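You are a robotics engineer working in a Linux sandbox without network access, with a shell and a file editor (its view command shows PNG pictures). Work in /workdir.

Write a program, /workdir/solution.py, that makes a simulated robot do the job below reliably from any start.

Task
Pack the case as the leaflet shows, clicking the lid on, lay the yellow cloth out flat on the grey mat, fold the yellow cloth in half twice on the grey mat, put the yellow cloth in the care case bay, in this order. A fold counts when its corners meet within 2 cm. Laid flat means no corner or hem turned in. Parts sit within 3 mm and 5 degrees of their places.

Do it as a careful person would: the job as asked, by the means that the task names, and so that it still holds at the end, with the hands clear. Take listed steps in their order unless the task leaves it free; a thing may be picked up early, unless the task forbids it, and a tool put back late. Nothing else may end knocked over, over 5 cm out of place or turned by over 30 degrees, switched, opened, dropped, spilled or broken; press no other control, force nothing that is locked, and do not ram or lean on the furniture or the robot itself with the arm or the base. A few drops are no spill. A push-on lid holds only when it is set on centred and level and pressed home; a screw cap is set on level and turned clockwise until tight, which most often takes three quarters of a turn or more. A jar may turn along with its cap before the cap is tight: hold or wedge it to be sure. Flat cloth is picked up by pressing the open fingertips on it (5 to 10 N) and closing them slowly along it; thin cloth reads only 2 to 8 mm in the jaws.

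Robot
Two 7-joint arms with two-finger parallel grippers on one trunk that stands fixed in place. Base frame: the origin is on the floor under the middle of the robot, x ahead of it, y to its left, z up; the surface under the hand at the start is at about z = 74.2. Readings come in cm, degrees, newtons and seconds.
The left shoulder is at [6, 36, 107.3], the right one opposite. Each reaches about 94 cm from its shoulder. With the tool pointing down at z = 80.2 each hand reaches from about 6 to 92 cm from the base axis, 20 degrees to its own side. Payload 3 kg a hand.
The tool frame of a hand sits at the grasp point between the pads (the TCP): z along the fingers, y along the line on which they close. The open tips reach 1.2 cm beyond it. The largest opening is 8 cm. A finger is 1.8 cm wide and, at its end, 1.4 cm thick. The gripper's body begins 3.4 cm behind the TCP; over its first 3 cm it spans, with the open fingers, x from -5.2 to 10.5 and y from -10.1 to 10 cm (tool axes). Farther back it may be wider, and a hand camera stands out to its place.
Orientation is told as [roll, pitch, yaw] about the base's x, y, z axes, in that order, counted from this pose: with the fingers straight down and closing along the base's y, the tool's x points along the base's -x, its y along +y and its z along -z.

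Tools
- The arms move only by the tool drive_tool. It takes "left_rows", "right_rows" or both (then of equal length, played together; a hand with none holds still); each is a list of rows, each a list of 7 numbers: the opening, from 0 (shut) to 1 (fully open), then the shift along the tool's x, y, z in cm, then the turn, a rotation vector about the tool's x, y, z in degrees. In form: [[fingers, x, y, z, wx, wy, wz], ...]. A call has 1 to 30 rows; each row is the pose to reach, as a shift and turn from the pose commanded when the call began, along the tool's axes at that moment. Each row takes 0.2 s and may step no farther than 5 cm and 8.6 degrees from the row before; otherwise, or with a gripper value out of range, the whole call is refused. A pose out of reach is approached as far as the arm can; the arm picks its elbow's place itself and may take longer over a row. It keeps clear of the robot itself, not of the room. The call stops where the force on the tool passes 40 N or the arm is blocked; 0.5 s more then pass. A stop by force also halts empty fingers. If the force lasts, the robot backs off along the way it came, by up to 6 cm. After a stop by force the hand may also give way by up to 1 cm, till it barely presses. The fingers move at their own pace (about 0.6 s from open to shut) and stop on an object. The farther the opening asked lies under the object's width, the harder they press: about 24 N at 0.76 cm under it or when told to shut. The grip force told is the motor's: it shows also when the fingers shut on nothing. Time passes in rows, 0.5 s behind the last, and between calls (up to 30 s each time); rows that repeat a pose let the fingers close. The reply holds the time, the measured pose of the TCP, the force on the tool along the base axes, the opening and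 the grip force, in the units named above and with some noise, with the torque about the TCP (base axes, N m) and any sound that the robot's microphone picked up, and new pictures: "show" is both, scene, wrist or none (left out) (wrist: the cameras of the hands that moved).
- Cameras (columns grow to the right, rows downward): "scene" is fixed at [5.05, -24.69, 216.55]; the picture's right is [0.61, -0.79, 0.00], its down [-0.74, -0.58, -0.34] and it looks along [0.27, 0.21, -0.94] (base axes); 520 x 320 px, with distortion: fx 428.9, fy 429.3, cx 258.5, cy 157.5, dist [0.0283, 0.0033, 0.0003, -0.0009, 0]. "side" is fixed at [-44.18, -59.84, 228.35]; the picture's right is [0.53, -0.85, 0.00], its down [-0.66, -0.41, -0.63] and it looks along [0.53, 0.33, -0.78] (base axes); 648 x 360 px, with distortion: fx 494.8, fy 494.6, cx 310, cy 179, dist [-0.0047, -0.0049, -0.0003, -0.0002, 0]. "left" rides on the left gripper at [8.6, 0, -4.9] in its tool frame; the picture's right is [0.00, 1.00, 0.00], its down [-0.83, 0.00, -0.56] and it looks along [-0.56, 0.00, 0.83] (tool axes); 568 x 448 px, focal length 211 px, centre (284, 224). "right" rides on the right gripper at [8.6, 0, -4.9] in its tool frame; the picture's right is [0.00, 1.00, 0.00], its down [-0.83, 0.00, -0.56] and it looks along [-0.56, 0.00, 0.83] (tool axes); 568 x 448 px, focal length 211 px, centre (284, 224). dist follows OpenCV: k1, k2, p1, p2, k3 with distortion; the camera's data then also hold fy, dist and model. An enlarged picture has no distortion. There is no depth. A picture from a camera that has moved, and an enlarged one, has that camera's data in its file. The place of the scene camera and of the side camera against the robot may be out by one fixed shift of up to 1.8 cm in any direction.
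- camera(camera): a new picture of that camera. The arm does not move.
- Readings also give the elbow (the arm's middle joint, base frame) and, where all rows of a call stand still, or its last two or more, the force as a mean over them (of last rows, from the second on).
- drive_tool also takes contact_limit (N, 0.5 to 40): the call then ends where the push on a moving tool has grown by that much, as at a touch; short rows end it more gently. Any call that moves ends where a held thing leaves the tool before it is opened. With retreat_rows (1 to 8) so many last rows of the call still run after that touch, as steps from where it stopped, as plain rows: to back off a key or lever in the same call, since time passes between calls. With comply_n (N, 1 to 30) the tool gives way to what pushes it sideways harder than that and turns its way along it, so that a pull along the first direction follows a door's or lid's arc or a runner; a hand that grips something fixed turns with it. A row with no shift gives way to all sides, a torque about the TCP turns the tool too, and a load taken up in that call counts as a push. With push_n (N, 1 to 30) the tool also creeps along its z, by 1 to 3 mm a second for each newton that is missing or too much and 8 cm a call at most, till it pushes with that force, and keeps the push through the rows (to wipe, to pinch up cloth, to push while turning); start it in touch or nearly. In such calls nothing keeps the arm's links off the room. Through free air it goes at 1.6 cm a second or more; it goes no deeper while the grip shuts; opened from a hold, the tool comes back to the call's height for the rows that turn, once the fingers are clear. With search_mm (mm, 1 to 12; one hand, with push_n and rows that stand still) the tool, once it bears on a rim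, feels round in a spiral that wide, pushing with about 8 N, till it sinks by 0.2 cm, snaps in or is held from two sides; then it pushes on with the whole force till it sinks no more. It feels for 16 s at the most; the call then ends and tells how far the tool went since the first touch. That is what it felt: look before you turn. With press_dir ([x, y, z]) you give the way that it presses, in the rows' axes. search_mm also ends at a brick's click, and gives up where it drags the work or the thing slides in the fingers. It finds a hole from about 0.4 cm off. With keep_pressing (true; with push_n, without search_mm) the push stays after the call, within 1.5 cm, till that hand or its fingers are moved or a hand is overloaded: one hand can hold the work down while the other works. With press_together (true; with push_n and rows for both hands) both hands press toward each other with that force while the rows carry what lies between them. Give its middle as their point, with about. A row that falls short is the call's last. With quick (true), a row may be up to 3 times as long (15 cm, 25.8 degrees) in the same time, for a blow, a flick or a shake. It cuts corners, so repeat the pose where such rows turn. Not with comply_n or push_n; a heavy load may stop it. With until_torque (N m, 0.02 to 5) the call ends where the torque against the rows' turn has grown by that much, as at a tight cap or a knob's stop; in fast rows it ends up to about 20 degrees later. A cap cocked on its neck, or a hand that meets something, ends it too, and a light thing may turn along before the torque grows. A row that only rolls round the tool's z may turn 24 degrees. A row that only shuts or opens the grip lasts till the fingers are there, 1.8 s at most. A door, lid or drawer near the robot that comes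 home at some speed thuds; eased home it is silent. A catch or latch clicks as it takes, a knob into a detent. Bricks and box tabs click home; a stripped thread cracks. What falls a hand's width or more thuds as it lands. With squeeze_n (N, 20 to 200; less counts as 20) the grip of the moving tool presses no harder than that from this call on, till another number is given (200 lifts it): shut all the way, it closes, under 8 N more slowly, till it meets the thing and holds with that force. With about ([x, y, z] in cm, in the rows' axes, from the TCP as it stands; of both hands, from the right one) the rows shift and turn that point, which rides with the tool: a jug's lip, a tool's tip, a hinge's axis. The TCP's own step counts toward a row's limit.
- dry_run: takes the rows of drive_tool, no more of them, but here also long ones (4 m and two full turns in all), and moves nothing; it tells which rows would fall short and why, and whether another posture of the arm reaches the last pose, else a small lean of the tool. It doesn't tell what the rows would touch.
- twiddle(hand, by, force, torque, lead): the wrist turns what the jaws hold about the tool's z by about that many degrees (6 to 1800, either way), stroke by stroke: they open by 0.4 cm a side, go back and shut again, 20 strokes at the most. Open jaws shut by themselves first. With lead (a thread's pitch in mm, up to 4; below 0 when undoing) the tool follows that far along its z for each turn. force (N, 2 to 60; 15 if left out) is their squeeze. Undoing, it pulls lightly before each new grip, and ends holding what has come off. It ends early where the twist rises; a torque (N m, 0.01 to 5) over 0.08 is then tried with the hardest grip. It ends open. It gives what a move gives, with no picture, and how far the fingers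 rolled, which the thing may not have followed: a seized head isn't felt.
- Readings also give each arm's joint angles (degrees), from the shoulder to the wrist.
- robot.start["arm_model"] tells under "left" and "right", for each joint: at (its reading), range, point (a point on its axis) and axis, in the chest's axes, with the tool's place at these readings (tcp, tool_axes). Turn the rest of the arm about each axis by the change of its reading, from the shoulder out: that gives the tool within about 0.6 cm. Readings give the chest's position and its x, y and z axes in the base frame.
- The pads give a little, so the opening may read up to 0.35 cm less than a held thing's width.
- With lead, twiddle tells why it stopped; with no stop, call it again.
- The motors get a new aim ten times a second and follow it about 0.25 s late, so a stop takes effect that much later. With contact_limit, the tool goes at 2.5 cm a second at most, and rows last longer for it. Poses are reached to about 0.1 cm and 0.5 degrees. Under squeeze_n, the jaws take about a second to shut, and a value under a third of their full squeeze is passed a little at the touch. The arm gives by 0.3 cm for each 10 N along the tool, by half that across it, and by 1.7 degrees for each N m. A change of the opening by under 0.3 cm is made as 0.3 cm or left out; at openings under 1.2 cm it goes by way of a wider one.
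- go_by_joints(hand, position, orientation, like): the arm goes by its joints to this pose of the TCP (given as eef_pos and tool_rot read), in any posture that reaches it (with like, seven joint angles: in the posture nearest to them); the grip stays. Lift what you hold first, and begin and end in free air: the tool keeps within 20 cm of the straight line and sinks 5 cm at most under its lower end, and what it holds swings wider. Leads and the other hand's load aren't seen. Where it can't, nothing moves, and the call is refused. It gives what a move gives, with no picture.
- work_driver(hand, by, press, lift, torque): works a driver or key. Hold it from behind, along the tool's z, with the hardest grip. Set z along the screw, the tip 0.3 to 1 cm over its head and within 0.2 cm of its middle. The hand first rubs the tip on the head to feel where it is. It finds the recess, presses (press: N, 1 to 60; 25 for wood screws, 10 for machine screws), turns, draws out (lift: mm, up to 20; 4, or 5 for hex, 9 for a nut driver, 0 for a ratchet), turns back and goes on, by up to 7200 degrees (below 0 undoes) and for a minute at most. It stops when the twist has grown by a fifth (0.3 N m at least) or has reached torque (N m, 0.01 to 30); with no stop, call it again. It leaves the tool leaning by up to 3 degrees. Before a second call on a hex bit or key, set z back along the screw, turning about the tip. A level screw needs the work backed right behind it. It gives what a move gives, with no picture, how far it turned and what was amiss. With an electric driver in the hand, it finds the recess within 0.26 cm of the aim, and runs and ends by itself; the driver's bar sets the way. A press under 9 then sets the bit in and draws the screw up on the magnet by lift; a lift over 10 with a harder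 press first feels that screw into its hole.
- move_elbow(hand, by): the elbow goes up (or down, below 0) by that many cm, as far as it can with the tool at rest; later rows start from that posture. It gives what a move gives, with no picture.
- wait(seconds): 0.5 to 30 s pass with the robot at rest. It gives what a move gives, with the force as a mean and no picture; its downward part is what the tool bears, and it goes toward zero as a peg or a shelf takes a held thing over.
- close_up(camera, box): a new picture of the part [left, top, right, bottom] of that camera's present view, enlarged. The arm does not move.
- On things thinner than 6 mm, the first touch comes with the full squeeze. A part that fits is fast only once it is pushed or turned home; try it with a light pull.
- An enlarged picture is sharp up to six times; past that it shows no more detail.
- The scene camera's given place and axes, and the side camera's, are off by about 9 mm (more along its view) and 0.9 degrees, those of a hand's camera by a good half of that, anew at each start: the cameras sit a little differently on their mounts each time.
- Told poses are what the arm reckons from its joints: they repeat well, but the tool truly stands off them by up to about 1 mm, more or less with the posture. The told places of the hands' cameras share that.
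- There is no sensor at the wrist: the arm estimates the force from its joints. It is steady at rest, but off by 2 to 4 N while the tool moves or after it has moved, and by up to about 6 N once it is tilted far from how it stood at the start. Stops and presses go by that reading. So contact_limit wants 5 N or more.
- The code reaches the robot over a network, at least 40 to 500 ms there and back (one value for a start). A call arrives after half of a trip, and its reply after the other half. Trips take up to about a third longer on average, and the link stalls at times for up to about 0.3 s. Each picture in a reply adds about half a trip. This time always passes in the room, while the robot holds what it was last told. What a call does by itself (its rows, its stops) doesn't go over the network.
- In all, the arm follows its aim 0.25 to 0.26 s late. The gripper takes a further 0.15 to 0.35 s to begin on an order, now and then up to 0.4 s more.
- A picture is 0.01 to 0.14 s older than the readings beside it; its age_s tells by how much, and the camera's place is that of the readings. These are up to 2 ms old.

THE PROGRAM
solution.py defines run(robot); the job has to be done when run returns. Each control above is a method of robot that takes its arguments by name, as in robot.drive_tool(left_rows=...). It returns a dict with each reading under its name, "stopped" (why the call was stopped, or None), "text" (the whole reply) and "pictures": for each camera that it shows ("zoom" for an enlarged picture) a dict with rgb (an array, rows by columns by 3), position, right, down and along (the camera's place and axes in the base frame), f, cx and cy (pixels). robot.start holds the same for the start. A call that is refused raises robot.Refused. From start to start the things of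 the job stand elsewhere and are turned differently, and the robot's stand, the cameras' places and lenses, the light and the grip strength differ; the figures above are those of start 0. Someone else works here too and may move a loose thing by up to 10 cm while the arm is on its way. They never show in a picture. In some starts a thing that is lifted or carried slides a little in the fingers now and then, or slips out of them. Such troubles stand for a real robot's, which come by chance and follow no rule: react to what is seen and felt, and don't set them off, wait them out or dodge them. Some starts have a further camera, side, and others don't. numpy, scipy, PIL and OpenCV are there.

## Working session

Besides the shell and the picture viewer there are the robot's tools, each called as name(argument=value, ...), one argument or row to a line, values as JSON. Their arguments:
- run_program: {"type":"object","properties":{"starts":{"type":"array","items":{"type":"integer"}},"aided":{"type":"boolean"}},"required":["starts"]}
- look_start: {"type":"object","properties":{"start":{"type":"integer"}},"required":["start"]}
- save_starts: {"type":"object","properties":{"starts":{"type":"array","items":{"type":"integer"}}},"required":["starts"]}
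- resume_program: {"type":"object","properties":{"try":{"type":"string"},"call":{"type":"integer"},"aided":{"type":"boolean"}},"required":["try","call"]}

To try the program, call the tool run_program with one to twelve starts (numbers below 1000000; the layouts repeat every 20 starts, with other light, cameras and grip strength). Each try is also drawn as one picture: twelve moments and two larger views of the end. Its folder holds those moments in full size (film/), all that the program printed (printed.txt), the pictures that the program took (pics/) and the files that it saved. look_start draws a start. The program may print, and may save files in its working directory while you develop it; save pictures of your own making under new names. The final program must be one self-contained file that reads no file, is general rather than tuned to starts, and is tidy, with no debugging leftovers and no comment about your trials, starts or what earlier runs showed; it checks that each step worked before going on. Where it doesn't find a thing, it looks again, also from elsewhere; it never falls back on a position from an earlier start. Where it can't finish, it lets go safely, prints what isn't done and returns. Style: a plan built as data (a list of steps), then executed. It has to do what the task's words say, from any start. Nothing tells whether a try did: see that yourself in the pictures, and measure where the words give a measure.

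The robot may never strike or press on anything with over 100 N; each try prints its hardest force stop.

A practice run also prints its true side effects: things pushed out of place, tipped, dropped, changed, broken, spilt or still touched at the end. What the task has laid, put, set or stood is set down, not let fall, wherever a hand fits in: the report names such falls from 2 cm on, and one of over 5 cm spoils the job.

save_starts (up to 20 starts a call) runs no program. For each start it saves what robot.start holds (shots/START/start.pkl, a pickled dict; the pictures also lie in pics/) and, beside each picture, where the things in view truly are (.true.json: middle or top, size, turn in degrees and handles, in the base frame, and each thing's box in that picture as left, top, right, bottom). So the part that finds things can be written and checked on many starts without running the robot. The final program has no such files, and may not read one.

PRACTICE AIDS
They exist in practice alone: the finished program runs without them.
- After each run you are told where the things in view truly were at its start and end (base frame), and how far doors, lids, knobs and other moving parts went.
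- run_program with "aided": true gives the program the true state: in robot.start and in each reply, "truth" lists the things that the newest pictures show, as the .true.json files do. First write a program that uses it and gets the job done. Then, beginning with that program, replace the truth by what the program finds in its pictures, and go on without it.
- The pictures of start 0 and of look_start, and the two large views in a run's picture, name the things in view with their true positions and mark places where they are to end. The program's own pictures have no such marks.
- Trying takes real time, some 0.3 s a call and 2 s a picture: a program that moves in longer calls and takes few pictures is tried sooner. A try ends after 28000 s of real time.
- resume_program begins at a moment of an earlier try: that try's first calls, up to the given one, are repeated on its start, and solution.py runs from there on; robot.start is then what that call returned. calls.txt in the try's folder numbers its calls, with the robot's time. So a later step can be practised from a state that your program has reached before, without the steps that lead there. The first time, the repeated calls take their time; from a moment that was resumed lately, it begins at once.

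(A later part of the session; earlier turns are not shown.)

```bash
        paths = {hand: np.vstack([self.pose(hand), path]) for hand, path in paths.items()}
        legs = np.max([np.maximum(np.linalg.norm(np.diff(path[:, :3], axis=0), axis=1) / step,
                                  np.linalg.norm(np.diff(path[:, 3:], axis=0), axis=1) / 7.0)
                       for path in paths.values()], 0)
        if smooth:
            marks = np.r_[0, np.cumsum(legs + 1e-6)]
            ramp = np.arange(1, np.ceil(marks[-1]) + 4)
            pace = np.minimum(1, np.minimum(ramp, ramp[::-1]) / 4)
            times = np.cumsum(pace) / pace.sum() * marks[-1]
        else:
            marks = np.r_[0, np.cumsum(np.maximum(1, np.ceil(legs - 0.02)))]
            times = np.arange(1, marks[-1] + 1)
        times = np.r_[times, [marks[-1]] * rest]
        return self.play({hand: np.stack([np.interp(times, marks, column) for column in path.T], 1)
                          for hand, path in paths.items()}, **options)

    def go(self, hand, *path, **options):
        return self.move({hand: path}, **options)

    def settle(self, hand, target, tolerance=0.035):
        """Takes out what is left of the way to `target`."""
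        for _ in range(3):
            gap = target - self.pose(hand)
            if np.linalg.norm(gap[:2]) < tolerance and abs(gap[2]) < 0.1 and np.abs(gap[4:]).max() < 0.35:
                break
            self.go(hand, target, rest=1)

    def set_opening(self, hands, opening, **options):
        for hand in hands:
            self.opening[hand] = float(np.clip(opening, 0, 8))
        return self.play({hand: [self.pose(hand)] * 2 for hand in hands}, **options)

    def lower(self, hand, z, step=0.25, limit=5.0):
        """Goes straight down to z, and tells whether something stopped it first."""
        return self.go(hand, raised(self.pose(hand), z), step=step, contact_limit=limit) is not None

    # cameras

    @staticmethod
    def viewpoint(target, distance, yaw, pitch):
        """The pose from which the camera looks straight at `target` from this far."""
        tool = attitude(yaw, pitch)
        position = np.asarray(target) - tool @ (CAMERA_PLACE + distance * CAMERA_AXES[:, 2])
        return pose(position, position[2], yaw, pitch)

    def look(self, hand, target=None, radius=None):
        """A picture, enlarged around `target` if one is given, with the hand itself blanked."""
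        place = self.pose(hand)
        tool = attitude(*place[3:])
        if target is None:
            data = self.robot.camera(camera=hand)["pictures"][hand]
        else:
            offset = ((np.asarray(target) - place[:3]) @ tool - CAMERA_PLACE) @ CAMERA_AXES
            depth = max(offset[2], 1.0)
            half = PICTURE_SIZE / PICTURE_SIZE[1] * np.clip(radius * FOCAL_LENGTH / depth, 38, PICTURE_SIZE[1] / 2)
            middle = np.clip(PICTURE_SIZE / 2 + FOCAL_LENGTH * offset[:2] / depth, half, PICTURE_SIZE - half)
            box = np.clip(np.r_[middle - half, middle + half].round(), 0, np.tile(PICTURE_SIZE, 2))
            data = self.robot.close_up(camera=hand, box=box.astype(int).tolist())["pictures"]["zoom"]
        picture = Picture(data, self.mount[hand], self.grey[hand])
        gap = self.width(hand) / 2
        margin = 0.8 if self.mount[hand].any() else 5.0
        for side in (1, -1):
            finger = np.r_[box_corners((-0.95, 0.95), (side * gap, side * (gap + 1.45)), (TIP, -1.0)),
                           box_corners((-1.1, 1.1), (side * (gap + 0.3), side * (gap + 2.8)), (-3.2, -4.4))]
            picture.hide(finger @ tool.T + place[:3], margin)
        picture.hide(box_corners((-3.2, 3.2), (-10.1, 10.1), (-3.4, -5.0)) @ tool.T + place[:3], margin)
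        return picture


EOF
cat > s50_pack.py <<'EOF'
# ---------------------------------------------------------------- the job: getting one's bearings

CRUISE = 14.0  # height of the TCP over the table at which an empty hand passes over everything loose


class Bench:
    """What is known about the table, and the moves that all steps share."""

    def __init__(self, robot):
        self.rig = Rig(robot)
        self.table = None
        self.mat = None
        self.case = None
        self.feet = {}     # part -> where its foot stands
        self.packed = []
        self.heap = np.zeros((0, 2))  # places that the loose cloth covers

    @property
    def mat_top(self):
        return self.table + MAT_THICKNESS

    def floor_at(self, xy, radius=0.0):
        on_mat = np.abs(self.mat.local(xy)).max() < MAT_SIDE / 2 + radius
        return self.mat_top if on_mat else self.table

    def rest_pose(self, hand):
        xy = self.mat.world(-8.0, 40.0 * SIDE[hand])
        return pose([np.clip(xy[0], 40, 52), np.clip(xy[1], -58, 46)], self.table + 30)

    def fly(self, hand, target, **options):
        """Takes an empty hand to `target`, up and over whatever is on the table."""
        start = self.rig.pose(hand)
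        path = [target]
        if np.linalg.norm(start[:2] - target[:2]) > 1.5 or np.abs(start[3:] - target[3:]).max() > 10:
            level = self.table + CRUISE
            path = [raised(p, level) for p in (start, target) if p[2] < level - 0.3] + path
        stopped = self.rig.go(hand, *path, **options)
        return stopped is None and np.linalg.norm(self.rig.pose(hand)[:3] - target[:3]) < 1.0

    def park(self, hand):
        if np.linalg.norm(self.rig.pose(hand)[:3] - self.rest_pose(hand)[:3]) > 2:
            self.fly(hand, self.rest_pose(hand))

    def give_room(self, hand, xy):
        """Parks the other hand if it is near the place that this one is going to."""
        other = HANDS[1 - HANDS.index(hand)]
        if (self.rig.pose(other)[1] - xy[1]) * SIDE[other] < 34:
            self.park(other)

    def view(self, hand, target, distance, yaw, pitch, radius):
        """A picture of `target` from the given distance and direction, or from as near to that as the hand reaches."""
        place = self.rig.viewpoint(target, distance, yaw, pitch)
        outward = place[:2] - self.rig.shoulder[hand]
        place[:2] -= unit(outward) * max(0.0, np.linalg.norm(outward) - (REACH - 4 - 0.4 * max(pitch, 0)))
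        self.give_room(hand, place)
        self.fly(hand, place, rest=1)
        return self.rig.look(hand, target, radius)

    def get_bearings(self, table_guess=74.0):
        """Finds the mat, feels its height, calibrates both hand cameras on it and finds the case."""
        rig = self.rig
        self.table = table_guess
        rig.move({"left": [pose((48, 45), self.table + 34)], "right": [pose((55, -24), self.table + 34, 0, 25)]}, rest=1)
        for xy in ((55, -24), (50, -5), (62, -14), (45, -38)):
            rig.go("right", pose(xy, self.table + 34, 0, 25), rest=1)
            survey = rig.look("right")
            self.mat = find_mat(survey, self.mat_top)
            if self.mat:
                break
        else:
            raise Trouble("the grey mat was not found")
        self.feel_mat()
        for hand in reversed(HANDS):
            self.calibrate_camera(hand)
        self.mat = find_mat(survey.remount(rig.mount["right"]), self.mat_top) or self.mat

    def feel_mat(self):
        rig = self.rig
        spot = self.mat.world(-6.0, -4.0)
        self.fly("right", pose(spot, self.mat_top + TIP + 3))
        for _ in range(4):
            rig.lower("right", self.mat_top + TIP - 3, step=0.3, limit=6.0)
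            touch = rig.pose("right")
            rig.play({"right": [touch] * 4}, push_n=5)
            if rig.force("right")[2] > 2:
                break
        else:
            raise Trouble("the mat was not felt")
        self.table = rig.pose("right")[2] - TIP - MAT_THICKNESS

    def calibrate_camera(self, hand):
        rig = self.rig
        target = at(self.mat.world(-3.0, 4.0 * SIDE[hand]), self.mat_top)
        views = [(34, 0, 26), (25, 25, 8), (25, -100, 12), (32, -70, 20), (28, -35, 30), (22, -50, 0)]
        pictures = []
        for distance, yaw, pitch in views:
            pictures.append(self.view(hand, target, distance, yaw * SIDE[hand], pitch, 17))
            if len(pictures) >= 4:
                mount, error = calibrate(pictures, self.mat, self.mat_top)
                if error < 0.05 and np.abs(mount).max() < 3:
                    rig.mount[hand] = mount
                    shown = Grid(target, 12, 1).view(pictures[0], self.mat_top)
                    rig.grey[hand] = np.nanmedian(shown.reshape(-1, 3), 0)
                    return
        raise Trouble(f"the {hand} camera could not be calibrated on the mat")


# ---------------------------------------------------------------- the job: packing

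def gap_to_box(local, radius, xs, ys):
    """Distance on the level from a disc to a box."""
    out = np.maximum([xs[0] - local[0], ys[0] - local[1]], [local[0] - xs[1], local[1] - ys[1]])
    return np.linalg.norm(np.maximum(out, 0)) + min(out.max(), 0) - radius


def gap_to_path(points, start, end):
    way = end[:2] - start[:2]
    share = np.clip((points[..., :2] - start[:2]) @ way / max(way @ way, 1e-6), 0, 1)
    return np.linalg.norm(points[..., :2] - start[:2] - np.multiply.outer(share, way), axis=-1)


class Packer:
    """Puts the parts into the case. The right hand serves the case; the left hands parts over by way of the mat."""

    def __init__(self, bench):
        self.bench, self.rig = bench, bench.rig
        self.tin_offset = np.zeros(2)

    # looking

    def locate_case(self):
        bench = self.bench
        for ahead, left, yaw in ((-3, -24, 0), (0, -34, 20), (-8, -14, -20)):
            target = at(bench.mat.world(ahead, left), bench.table)
            case = find_case(bench.view("right", target, 44, yaw, 22, 40), bench.table)
            if case is None:
                continue
            row = at(case.world(HOLE_ROW, 0.0), bench.table + CASE_RACK)
            picture = bench.view("right", row, 26, case.yaw, 22, 12)
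            if self.refit_case(picture, case, 2.0):
                return
        raise Trouble("the case was not found")

    def refit_case(self, picture, case, shift, standing=()):
        bench = self.bench
        empty = [part for part in HOLES if part not in bench.packed]
        if shift:
            case, _ = find_holes(picture, case, bench.table, empty, shift, 4.5 if len(empty) > 1 else 0)
        case, share = fit_holes(picture, case, bench.table, empty, standing)
        note("case", case, share)
        if share > 0.5:
            bench.case = case
        return share > 0.5

    def survey(self, parts):
        """Finds these parts on the table or the mat, looking from more sides until all are plain to see."""
        bench = self.bench
        centre = bench.mat.world(-5.0, 33.0)
        pictures = []
        for hand, ahead, left, yaw in (("left", -4, 34, 0), ("left", -6, 30, -75), ("right", -6, 8, 50),
                                       ("left", -10, 38, 40), ("left", 4, 30, -130)):
            pictures.append(bench.view(hand, at(bench.mat.world(ahead, left), bench.table), 38, yaw, 12, 25))
            if len(pictures) < 2:
                continue
            bench.heap = cloth_places(pictures, centre, bench.table)
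            known = {p: foot for p, foot in bench.feet.items() if p not in parts}
            missing = []
            for part in sorted(parts, key=(LID, TIN, BOTTLE, ROUGE, BRUSH).index):
                xy, score = find_standing(part, pictures, bench.mat.world(-2.0, 20.0), 40, bench.table, known.items())
                note("survey", part.name, xy, score)
                if score > 0.38:
                    known[part] = at(xy, bench.floor_at(xy, part.radius))
                else:
                    missing.append(part)
            bench.feet = known
            if not missing:
                return
        raise Trouble("not found: " + ", ".join(part.name for part in missing))

    def sight(self, hand, part, near, floor, reach=4.0):
        """The exact place of a part that stands within `reach` of `near`, or None."""
        picture = self.rig.look(hand, at(near, floor + part.height / 2), 3 + part.height / 3 + reach / 2)
        xy, score = find_standing(part, [picture], near, reach, floor)
        if score < 0.25:
            note("sight", part.name, "none", score)
            return None
        xy, share = fit_standing(part, picture, xy, floor)
        note("sight", part.name, xy, score, share)
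        return xy if share > 0.5 else None

    # planning

    def clearances(self, part, xy, yaw, opening):
        """How far the hand, holding `part` at xy, keeps from each other part."""
        level = self.bench.floor_at(xy, part.radius) + part.grip
        gaps = {}
        for other, foot in self.bench.feet.items():
            if other is part:
                continue
            local = Frame(np.asarray(xy[:2]), yaw).local(foot)
            above = foot[2] + other.height - level
            side = opening / 2 + np.interp(above, [0, 3.4], [1.5, 2.8])
            gaps[other] = gap_to_box(local, other.radius, (-1.1, 1.1), (-side, side)) if above > -TIP - 0.3 else 9.0
            if above > 3.4 - 0.5:
                gaps[other] = min(gaps[other], gap_to_box(local, other.radius, (-10.5, 5.2), (-10.1, 10.1)))
        return gaps

    def best_yaw(self, hand, part, xy):
        """The best yaw for handling the part at xy, and the parts that are in the way even so."""
        opening = min(8.0, 2 * part.radius + 1.8)
        choices = []
        for yaw in np.arange(-270.0, 270.0, 10.0):
            if abs(yaw - self.rig.easy_yaw(hand, xy)) > 130:
                continue
            gaps = self.clearances(part, xy, yaw, opening)
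            blockers = [other for other, gap in gaps.items() if gap < 0.7]
            heap = Frame(np.asarray(xy[:2]), yaw).local(self.bench.heap)
            under_fingers = np.sum((np.abs(heap[:, 0]) < 1.6) & (np.abs(heap[:, 1]) < opening / 2 + 2.2))
            under_body = np.sum((np.abs(heap[:, 0] + 3) < 7) & (np.abs(heap[:, 1]) < 9))
            cost = (10 * len(blockers) - min([2.5, *gaps.values()]) + 0.5 * under_fingers + 0.01 * under_body
                    + abs(yaw) / 150)
            choices.append((cost, yaw, blockers))
        return min(choices, key=lambda choice: choice[0])[1:]

    def free_spot(self, part, hands):
        """A place on the mat within reach of these hands, clear of the other parts."""
        bench = self.bench
        spots = bench.mat.world(*np.meshgrid(np.arange(-14, 14.1, 2), np.arange(-14, 14.1, 2))).reshape(-1, 2)
        merit = -sum(3 * np.maximum(self.rig.stretch(hand, spots) - REACH + 2, 0) for hand in hands)
        if len(bench.heap):
            merit += 2 * np.minimum(np.linalg.norm(spots[:, None] - bench.heap, axis=-1).min(1), 7)
        for other, foot in bench.feet.items():
            if other is not part:
                distance = np.linalg.norm(spots - foot[:2], axis=1)
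                merit += 3 * np.minimum(distance, 8) + (abs(other.height - part.height) > 2.4) * np.minimum(distance, 17)
        shared = spots[np.argmin(np.maximum(*(self.rig.stretch(hand, spots) for hand in HANDS)))]
        away = np.linalg.norm(spots - shared, axis=1)
        low_ones_left = any(low not in bench.packed for low in (TIN, LID))
        merit += 0.8 * np.minimum(away, 17) if part.height > 5 and low_ones_left else -0.05 * away
        return spots[np.argmax(merit - 0.02 * np.linalg.norm(spots - bench.feet[part][:2], axis=1))]

    def carry_level(self, part, start, end):
        """The height of the TCP at which the part and the hand pass over everything between two places."""
        bench = self.bench
        tops = [(foot, other.radius, foot[2] + other.height) for other, foot in bench.feet.items() if other is not part]
        tops += [(bench.case.world(a, b), 3.0, bench.table + CASE_HEIGHT)
                 for a in np.linspace(-12, 12, 6) for b in np.linspace(-10, 10, 5)]
        level = bench.mat_top + 2.0 + part.grip
        for place, radius, top in tops:
            gap = gap_to_path(np.asarray(place), start, end) - radius
            if gap < max(part.radius + 1.5, 4.0):
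                level = max(level, top + 1.2 + part.grip)
            elif gap < 16:
                level = max(level, top + 1.2 - 3.4)
        if len(bench.heap) and gap_to_path(bench.heap, start, end).min() < part.radius + 1.5:
            level = max(level, bench.table + 8.5 + part.grip)
        return level

    # handling

    def pick(self, hand, part):
        """Takes hold of the part where it stands. False if it has to be looked for again."""
        bench, rig = self.bench, self.rig
        foot = bench.feet[part]
        yaw, _ = self.best_yaw(hand, part, foot)
        bench.give_room(hand, foot)
        rig.opening[hand] = min(8.0, 2 * part.radius + 1.8)
        tallest = max(f[2] + p.height for p, f in bench.feet.items() if np.linalg.norm(f[:2] - foot[:2]) < 17)
        hover = max(foot[2] + part.height + 3.5, tallest - 1.0, foot[2] + 8.0)
        bench.fly(hand, pose(foot, hover, yaw), rest=1)
        xy = self.sight(hand, part, foot[:2], foot[2])
        if xy is None:
            return False
        moved = np.linalg.norm(xy - foot[:2]) > 1.0
        bench.feet[part] = foot = at(xy, bench.floor_at(xy, part.radius))
        if moved:
            return False
        rig.go(hand, pose(foot, hover, yaw), pose(foot, foot[2] + part.height + TIP + 0.6, yaw), step=2.0)
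        grasp = pose(foot, foot[2] + part.grip, yaw)
        if rig.go(hand, grasp, step=0.5, contact_limit=8) and rig.pose(hand)[2] > grasp[2] + 0.3:
            note("blocked", rig.pose(hand), grasp, rig.force(hand))
            rig.go(hand, raised(rig.pose(hand), hover), step=2.0)
            return False
        rig.settle(hand, grasp, 0.06)
        rig.set_opening([hand], 0)
        note("gripped", part.name, rig.width(hand), rig.pose(hand) - grasp)
        if abs(rig.width(hand) - part.grip_width + 0.1) > 0.4:
            self.let_go(hand, part)
            return False
        return True

    def let_go(self, hand, part):
        rig = self.rig
        rig.set_opening([hand], max(rig.width(hand), part.grip_width) + 0.7)
        rig.opening[hand] = max(rig.opening[hand], 2 * part.radius + 0.6)
        place = rig.pose(hand)
        clear = place[2] + part.height - part.grip + TIP + 0.5
        rig.go(hand, raised(place, clear), raised(place, max(clear + 2.0, self.bench.table + 10)), step=1.5, rest=1)

    def carry(self, hand, part, target):
        """Lifts the held part, takes it over and lowers it to the pose `target`. False if it got lost."""
        rig = self.rig
        start = rig.pose(hand)
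        level = max(self.carry_level(part, start, target), target[2])
        stopped = rig.go(hand, raised(start, level), step=2.0, smooth=True)
        stopped = stopped or rig.go(hand, raised(target, level), target, step=3.5, smooth=True, rest=1)
        if stopped:
            note("carry", stopped, rig.width(hand))
        return rig.width(hand) > part.grip_width - 1.0

    def held(self, hand, part, picture=None):
        """Foot and axis of the held part, as the camera sees them."""
        place = self.rig.pose(hand)
        tool = attitude(*place[3:])
        middle = place[:3] + tool[:, 2] * (part.grip - part.height / 2)
        picture = picture or self.rig.look(hand, middle, max(4.5, part.height * 0.6))
        foot, axis, share = fit_held(part, picture, place[:3], tool)
        note("held", part.name, (foot - place[:3]) @ tool - [0, 0, part.grip], np.degrees(np.arcsin(axis @ tool[:, 0])), share)
        if share < 0.4:
            return place[:3] + tool[:, 2] * part.grip, -tool[:, 2]
        return foot, axis

    def upright_over(self, hand, foot, axis, target):
        """The pose in which the held part stands upright with its foot at `target`."""
        place = self.rig.pose(hand)
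        tool = attitude(*place[3:])
        lean = np.degrees(np.arcsin(np.clip(axis @ tool[:, 0], -1, 1)))
        pitch = lean if abs(lean) > 1.0 else 0.0
        position = target - attitude(place[3], pitch) @ ((foot - place[:3]) @ tool)
        return pose(position, position[2], place[3], pitch)

    def set_down(self, hand, part, spot):
        bench, rig = self.bench, self.rig
        yaw, _ = self.best_yaw(hand, part, spot)
        bench.give_room(hand, spot)
        if not self.carry(hand, part, pose(spot, bench.mat_top + part.grip + 2.0, yaw)):
            return False
        target = self.upright_over(hand, *self.held(hand, part), at(spot, bench.mat_top))
        rig.go(hand, raised(target, target[2] + 0.6), step=1.0)
        rig.lower(hand, target[2] - 0.4, step=0.15)
        note("set down", rig.pose(hand) - target, rig.force(hand))
        self.let_go(hand, part)
        bench.feet[part] = at(spot, bench.mat_top)
        return True

    def fetch(self, part):
        """Gets the part into the right hand, first moving aside whatever stands in the way."""
        wanted = [part]
        for _ in range(14):
            current = wanted[-1]
            foot = self.bench.feet[current]
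            hand = "right" if self.rig.stretch("right", foot) < REACH else "left"
            _, blockers = self.best_yaw(hand, current, foot)
            blockers = [other for other in blockers if other not in wanted and other not in self.bench.packed]
            if blockers:
                wanted.append(max(blockers, key=lambda other: other.height))
            elif not self.pick(hand, current):
                if self.bench.feet[current] is foot:
                    self.survey([p for p in PARTS if p not in self.bench.packed])
            elif current is part and hand == "right":
                return
            elif not self.set_down(hand, current, self.free_spot(current, {hand, "right"})):
                self.survey([p for p in PARTS if p not in self.bench.packed])
            elif current is not part:
                wanted.pop()
        raise Trouble(f"the {part.name} could not be picked up")

    def seat(self, part):
        """Where the part's foot belongs."""
        bench = self.bench
        if part is LID:
            return self.seat(TIN) + at(self.tin_offset, TIN.height + 0.15 - LID.height)
        return at(bench.case.world(HOLE_ROW, HOLES[part][0]), bench.table + CASE_FLOOR)

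    def line_up(self, part):
        """Brings the held part over its seat, and gives the pose of the hand with the part seated."""
        bench, rig = self.bench, self.rig
        hover = bench.table + (CASE_FLOOR + TIN.height + 1.5 if part is LID else CASE_HEIGHT + 0.8)
        if not self.carry("right", part, pose(self.seat(part), hover + part.grip, bench.case.yaw)):
            return None
        foot, axis = self.held("right", part)
        standing = [(part, foot)] + [(p, bench.feet[p]) for p in bench.packed]
        picture = rig.look("right", at(self.seat(part), bench.table + CASE_RACK), 9.0 if part is LID else 6.0)
        if not self.refit_case(picture, bench.case, 0, standing):
            raise Trouble("the holes were not seen")
        return self.upright_over("right", foot, axis, self.seat(part))

    def insert(self, part, seated):
        """Lowers the held part into its hole, feeling for it if it meets the rim."""
        rig = self.rig
        depth = CASE_RACK - CASE_FLOOR
        above = raised(seated, seated[2] + depth + 0.4)
        rig.go("right", raised(seated, rig.pose("right")[2]), above, step=1.0, rest=1)
        rig.settle("right", above)
        for _ in range(3):
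            note("above", rig.pose("right") - above)
            rig.lower("right", seated[2] - 0.4, step=0.2)
            note("lowered", rig.pose("right") - seated, rig.force("right"))
            if rig.pose("right")[2] < seated[2] + 0.3:
                return True
            rig.play({"right": [rig.pose("right")] * 3}, push_n=6, search_mm=3)
            note("searched", rig.pose("right") - seated, rig.force("right"), rig.state["stopped"])
        return False

    def click_on(self, seated):
        """Sets the held lid on the tin and presses it home."""
        rig = self.rig
        above = raised(seated, seated[2] + LID.height + 0.4)
        rig.go("right", raised(seated, rig.pose("right")[2]), above, step=1.0, rest=1)
        rig.settle("right", above)
        note("above", rig.pose("right") - above)
        rig.lower("right", seated[2] - 0.4, step=0.15)
        note("lowered", rig.pose("right") - seated, rig.force("right"), rig.state["text"][-200:])
        rig.play({"right": [rig.pose("right")] * 8}, push_n=15)
        note("pushed", rig.pose("right") - seated, rig.force("right"), rig.state["text"][-200:])
        self.let_go("right", LID)
        top = self.seat(LID) + UP * LID.height
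        rig.opening["right"] = 1.5
        rig.go("right", pose(top, rig.pose("right")[2], seated[3]), pose(top, top[2] + TIP + 1.2, seated[3]), step=2.0)
        rig.lower("right", top[2] + TIP - 0.5, step=0.2)
        note("touched", rig.pose("right")[2] - top[2] - TIP, rig.force("right"))
        rig.play({"right": [rig.pose("right")] * 10}, push_n=28)
        note("pressed", rig.pose("right")[2] - top[2] - TIP, rig.force("right"), rig.state["text"][-200:])
        rig.go("right", raised(rig.pose("right"), self.bench.table + 10), step=1.5, rest=1)
        return True

    def pack(self, part):
        bench = self.bench
        for _ in range(3):
            self.fetch(part)
            seated = self.line_up(part)
            if seated is None:
                self.survey([p for p in PARTS if p not in bench.packed])
                continue
            if part is LID:
                self.click_on(seated)
            else:
                if not self.insert(part, seated):
                    raise Trouble("insert")
                self.let_go("right", part)
            seat = self.seat(part)
            xy = self.sight("right", part, seat[:2], seat[2], 1.0)
            note("seated", part.name, None if xy is None else xy - seat[:2])
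            if part is TIN and xy is not None:
                self.tin_offset = xy - seat[:2]
            bench.feet[part] = seat
            bench.packed.append(part)
            return


EOF
cat > s30_cloth.py <<'EOF'
# ---------------------------------------------------------------- the cloth as pictures show it

def yellowness(tones):
    """From 0 to 1: how far a colour lies from the table's, the mat's and the case's toward the cloth's."""
    return np.clip((-tones[..., 2] - 0.30) / 0.3, 0, 1) * (tones[..., 1] > 0.05) * (tones[..., 1] < 0.36)


def cloth_places(pictures, centre, table):
    """Places, 1 cm apart, of the largest patch that is yellow in all these pictures."""
    grid = Grid(centre, 45, 1)
    votes = np.array([grid.view(p, table + 1.5, yellowness(p.tones()).astype(np.float32)) for p in pictures])
    yellow = (np.nan_to_num(votes, nan=1).min(0) > 0.5) & np.isfinite(votes).any(0)
    labels, count = ndimage.label(ndimage.binary_opening(yellow))
    if not count:
        return np.zeros((0, 2))
    return grid.places()[labels == 1 + np.argmax(np.bincount(labels.ravel())[1:])]


EOF
cd ..; cat > dev/devhead.py <<'EOF'
import pickle, time
_T0=time.time(); _LOG=open('log.txt','w'); _RIG=[]
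np.set_printoptions(precision=2,suppress=True,linewidth=200)
def note(*a):
    t=_RIG[0].state['clock'] if _RIG else 0
    print('%6.1f %4d'%(t,time.time()-_T0),*[round(float(x),2) if isinstance(x,(float,np.floating)) else (repr(x) if isinstance(x,str) and '\n' in x else x) for x in a],file=_LOG,flush=True)
_look=Rig.look; _N=[0]
def _keep(self,hand,*a,**k):
    p=_look(self,hand,*a,**k); _N[0]+=1
    q=Picture.__new__(Picture); q.__dict__.update(p.__dict__); d=dict(q.__dict__); d['rgb']=d['rgb'].astype(np.float16)
    d.update(hand=hand,pose=self.pose(hand),width=self.width(hand),clock=self.state['clock'],truth=self.state.get('truth'))
    pickle.dump(d,open('look%03d.pkl'%_N[0],'wb')); note('   look',_N[0],hand)
    return p
Rig.look=_keep
_init=Rig.__init__
def _i(self,robot):
    if 'arm_model' not in robot.start: robot.start['arm_model']={h:{'point':[0,np.array([6,36*SIDE[h],0])]} for h in HANDS}
    _init(self,robot); _RIG[:]=[self]
Rig.__init__=_i
def truth(name):
    for t in _RIG[0].state.get('truth') or []:
        if t['name']==name: return t
EOF
cat > dev/mk.sh <<'EOF'
#!/bin/bash
# development build: sources + logging + an experiment's run()
cd /workdir; cat src/s[0-8]*.py dev/devhead.py $1 > solution.py; python3 -m py_compile solution.py; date
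EOF
chmod +x dev/mk.sh; cat > dev/x_pack.py <<'EOF'
def run(robot):
    bench=Bench(robot); pk=Packer(bench)
    bench.get_bearings(); note('table',bench.table,bench.mat,bench.rig.mount)
    pk.locate_case(); pk.survey(PARTS)
    for part in PARTS: pk.pack(part)
    bench.park('right')
EOF
dev/mk.sh dev/x_pack.py; df -h /workdir | tail -1
```

```text
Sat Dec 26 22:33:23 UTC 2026
/dev/vda        252G  1.7G   80G   3% /
```

run_program(
  starts=[0,17,18],
)

```text
start 0: the program crashed; ended at 204 s after 116 calls; force stops 0; side effects: care polish is still touched; picture: runs/008_start0/film.png
truly, at the start (base frame, cm): polish bottle middle [37.8, 37.2, 78.4], turned -79.0 degrees; wax tin middle [44.9, 41.0, 75.8], turned 169.0 degrees; rouge stick middle [46.4, 23.5, 77.0], turned -100.0 degrees; wax brush middle [54.3, 19.7, 77.8], turned 28.0 degrees; red lid middle [35.2, 18.0, 74.6], turned -126.0 degrees; yellow cloth middle [58.6, 31.5, 75.8], its own corners [[55.6, 42.4, 74.1], [55.5, 33.3, 74.1], [69.1, 23.7, 74.1], [48.5, 27.6, 74.1]], 30% lying open; grey mat top [51.0, -3.5, 74.2], turned -90.0 degrees; care case bay top [44.1, -36.0, 74.6], turned -90.0 degrees; pine care case middle [48.0, -36.0, 75.7], turned -90.0 degrees; leaflet middle [79.4, -28.9, 87.3], turned -107.0 degrees
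truly, at the end (base frame, cm): polish bottle middle [58.1, -27.3, 82.6], turned -79.0 degrees; wax tin middle [58.2, -33.9, 76.4], turned -42.0 degrees; rouge stick middle [46.4, 23.5, 77.0], turned -100.0 degrees; wax brush middle [54.3, 19.7, 77.8], turned 28.0 degrees; red lid middle [58.2, -33.9, 78.0], turned -124.0 degrees; yellow cloth middle [58.6, 31.5, 75.8], its own corners [[55.6, 42.4, 74.1], [55.5, 33.3, 74.1], [69.1, 23.7, 74.1], [48.5, 27.6, 74.1]], 30% lying open; grey mat top [51.0, -3.5, 74.2], turned -90.0 degrees; care case bay top [44.2, -35.9, 74.6], turned -90.0 degrees; pine care case middle [48.1, -35.9, 75.7], turned -90.0 degrees; leaflet middle [79.4, -28.9, 87.3], turned -107.0 degrees
Traceback (most recent call last):
  File "solution.py", line 1157, in run
    for part in PARTS: pk.pack(part)
                       ~~~~~~~^^^^^^
  File "solution.py", line 1111, in pack
    seated = self.line_up(part)
  File "solution.py", line 1065, in line_up
    raise Trouble("the holes were not seen")
<run_path>.Trouble: the holes were not seen

start 17: the program crashed; ended at 251 s after 210 calls; force stops 0; side effects: none; picture: runs/008_start17/film.png
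truly, at the start (base frame, cm): polish bottle middle [51.5, 10.8, 78.4], turned -168.0 degrees; wax tin middle [41.4, 16.5, 75.8], turned 177.0 degrees; rouge stick middle [42.0, 5.9, 77.0], turned -105.0 degrees; wax brush middle [46.0, 28.5, 77.8], turned 4.0 degrees; red lid middle [51.6, 1.7, 74.8], turned 53.0 degrees; yellow cloth middle [67.3, 19.4, 75.7], its own corners [[66.4, 30.3, 74.1], [64.6, 21.2, 74.1], [78.0, 12.3, 74.1], [56.1, 14.7, 74.1]], 33% lying open; grey mat top [61.0, -18.5, 74.2], turned -90.0 degrees; care case bay top [54.1, -51.0, 74.6], turned -90.0 degrees; pine care case middle [58.0, -51.0, 75.7], turned -90.0 degrees; leaflet middle [90.6, -32.6, 87.3], turned -92.0 degrees
truly, at the end (base frame, cm): polish bottle middle [51.5, 10.8, 78.4], turned -168.0 degrees; wax tin middle [68.0, -49.0, 76.4], turned -163.0 degrees; rouge stick middle [42.0, 5.9, 77.0], turned -105.0 degrees; wax brush middle [46.0, 28.5, 77.8], turned 4.0 degrees; red lid middle [68.0, -49.0, 77.9], turned -58.0 degrees; yellow cloth middle [67.3, 19.4, 75.7], its own corners [[66.4, 30.3, 74.1], [64.6, 21.2, 74.1], [78.0, 12.3, 74.1], [56.1, 14.7, 74.1]], 33% lying open; grey mat top [61.0, -18.5, 74.2], turned -90.0 degrees; care case bay top [54.1, -51.0, 74.6], turned -90.0 degrees
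Traceback (most recent call last):
  File "solution.py", line 1157, in run
    for part in PARTS: pk.pack(part)
                       ~~~~~~~^^^^^^
  File "solution.py", line 1110, in pack
    self.fetch(part)
    ~~~~~~~~~~^^^^^^
  File "solution.py", line 1046, in fetch
    raise Trouble(f"the {part.name} could not be picked up")
<run_path>.Trouble: the polish bottle could not be picked up

start 18: the program crashed; ended at 289 s after 128 calls; force stops 0; side effects: care polish is still touched; picture: runs/008_start18/film.png
truly, at the start (base frame, cm): polish bottle middle [55.7, 20.2, 78.4], turned 29.0 degrees; wax tin middle [51.8, 30.8, 75.8], turned 109.0 degrees; rouge stick middle [69.6, 19.0, 77.0], turned 81.0 degrees; wax brush middle [61.9, 39.5, 77.8], turned -44.0 degrees; red lid middle [47.8, 21.3, 74.6], turned -117.0 degrees; yellow cloth middle [72.7, 28.9, 76.0], its own corners [[70.0, 39.7, 74.1], [68.3, 30.1, 74.1], [84.3, 23.8, 74.1], [66.4, 21.4, 74.1]], 28% lying open; grey mat top [66.0, -3.5, 74.2], turned -90.0 degrees; care case bay top [59.1, -36.0, 74.6], turned -90.0 degrees; pine care case middle [63.0, -36.0, 75.7], turned -90.0 degrees
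truly, at the end (base frame, cm): polish bottle middle [72.7, -27.5, 82.5], turned 28.0 degrees; wax tin middle [72.9, -34.0, 76.4], turned 165.0 degrees; rouge stick middle [69.6, 19.0, 77.0], turned 81.0 degrees; wax brush middle [61.9, 39.5, 77.8], turned -44.0 degrees; red lid middle [72.9, -34.0, 77.9], turned -116.0 degrees; yellow cloth middle [72.7, 28.9, 76.0], its own corners [[70.0, 39.7, 74.1], [68.3, 30.1, 74.1], [84.3, 23.8, 74.1], [66.4, 21.4, 74.1]], 28% lying open; grey mat top [66.0, -3.5, 74.2], turned -90.0 degrees; care case bay top [59.1, -36.0, 74.6], turned -90.0 degrees; pine care case middle [63.0, -36.0, 75.7], turned -90.0 degrees; leaflet middle [100.5, -25.2, 87.3], turned -91.0 degrees
Traceback (most recent call last):
  File "solution.py", line 1157, in run
    for part in PARTS: pk.pack(part)
                       ~~~~~~~^^^^^^
  File "solution.py", line 1111, in pack
    seated = self.line_up(part)
  File "solution.py", line 1065, in line_up
    raise Trouble("the holes were not seen")
<run_path>.Trouble: the holes were not seen
```

```bash
cd /workdir; grep -v ' look ' runs/008_start0/log.txt | cut -c1-330
```

```text
  41.4   31 table 74.03 Frame(origin=array([50.89, -3.4 ]), yaw=0.0) {'left': array([ 0.15,  0.19, -0.14, -0.19, -0.28, -0.2 ]), 'right': array([-0.41, -0.69, -0.02, -0.46, -0.32, -0.  ])}
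  53.0   39 case Frame(origin=array([ 48.01, -35.99]), yaw=0.14848242166812886) 0.9
  58.1   44 survey red lid [35.21 17.94] 0.7
  58.1   44 survey wax tin [44.72 41.05] 0.76
  58.1   45 survey polish bottle [37.82 37.26] 0.53
  58.1   46 survey rouge stick [46.5  23.59] 0.72
  58.1   46 survey wax brush [54.43 19.75] 0.62
  65.0   51 sight wax tin [44.9  41.18] 0.53 0.91
  70.3   54 gripped wax tin 4.93 [-0.04 -0.02  0.03  0.2  -0.1   0.1 ]
  79.2   66 held wax tin [-0.11  0.    0.14] -1.0 0.94
  82.7   69 set down [ 0.03  0.   -0.08  0.5   0.3  -0.1 ] [-0.3  0.5 -0.3]
  92.9   78 sight wax tin [36.76  0.59] 0.44 0.89
  99.1   83 gripped wax tin 4.93 [-0.01  0.04 -0.04  0.    0.   -0.4 ]
 104.8   91 held wax tin [ 0.32  0.   -0.13] -1.83 0.81
 104.8   92 case Frame(origin=array([ 47.97, -35.92]), yaw=0.02888321657019066) 0.66
 110.2   97 above [ 0.02  0.04  0.04  0.1   0.23 -0.1 ]
 111.7   99 lowered [-0.04 -0.03  1.47  0.2   0.33 -0.1 ] [-0.2  1.   0.6]
 115.7  104 searched [-0.02 -0.07  0.07 -0.2   0.23 -0.5 ] [-0.2 -0.9 -0.9] stopped in row 3 (right hand): it sank and bears again, or is held from two sides; the commanded pose is now the measured one
 115.7  104 above [-0.02 -0.07 -1.78 -0.2   0.23 -0.5 ]
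 117.0  106 lowered [-0.03 -0.06  0.07 -0.2   0.23 -0.5 ] [-0.3 -0.9 -0.8]
 120.4  110 sight wax tin [ 58.17 -33.9 ] 0.45 0.93
 120.4  110 seated wax tin [ 0.23 -0.02]
 125.5  115 sight red lid [35.14 18.06] 0.71 0.99
 134.2  123 gripped red lid 5.29 [-0.02 -0.01  0.01 -0.1  -0.3  -0.1 ]
 141.0  134 held red lid [ 0.15 -0.   -0.15] -0.57 0.97
 141.0  135 case Frame(origin=array([ 48.07, -35.97]), yaw=0.1821042871697711) 0.63
 144.0  137 above [ 0.01  0.02 -0.    0.    0.2   0.3 ]
 146.0  139 lowered [ 0.05 -0.    1.2   0.    0.2   0.3 ] [-0.5  1.8  0.7] ".0], [0.0, 1.0, 0.0], [0.0, 0.0, 1.0]]\nstopped in row 6 (right hand): the force on the tool changed by as much as was asked; the commanded pose now lies on the row's line, as far along as the tool got"
 148.2  142 pushed [ 0.04 -0.02  0.68 -0.1   0.    0.3 ] [-5.3 -0.9 13.7] ".39, -37.79, 131.92]\nright joints allow a turn about the tool's z of: [160.0, -250.0]\nchest position: [-0.04, 0.02, 107.3]\nchest axes: [[1.0, 0.0, 0.0004], [0.0, 1.0, -0.0001], [-0.0004, 0.0001, 1.0]]"
 156.2  149 touched 0.33 [0.9 0.8 1. ]
 158.9  152 pressed 0.27 [-9.1 -0.1 28.1] "6.88, -37.7, 132.29]\nright joints allow a turn about the tool's z of: [160.0, -250.0]\nchest position: [-0.07, 0.04, 107.3]\nchest axes: [[1.0, 0.0, 0.0008], [0.0, 1.0, -0.0003], [-0.0008, 0.0003, 1.0]]"
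 160.4  155 sight red lid [ 58.42 -33.88] 0.8 0.54
 160.4  155 seated red lid [0.16 0.04]
 162.9  158 sight polish bottle [37.69 37.2 ] 0.68 0.79
 170.8  164 gripped polish bottle 3.29 [-0.01  0.04  0.01 -0.2   0.3  -0.1 ]
 176.1  172 held polish bottle [-0.35 -0.    0.48] -2.64 0.59
 180.8  177 set down [ 0.05  0.04 -0.39  0.2   0.04 -0.1 ] [ 0.3  0.9 -1.6]
 190.8  187 sight polish bottle [36.53  0.59] 0.68 0.84
 197.9  193 gripped polish bottle 3.29 [-0.01 -0.03 -0.07  0.3   0.1   0.2 ]
 203.5  203 held polish bottle [-0.16  0.   -0.21] 3.0 0.85
 203.5  205 case Frame(origin=array([ 48.15, -35.97]), yaw=0.1821386017083644) 0.46
```

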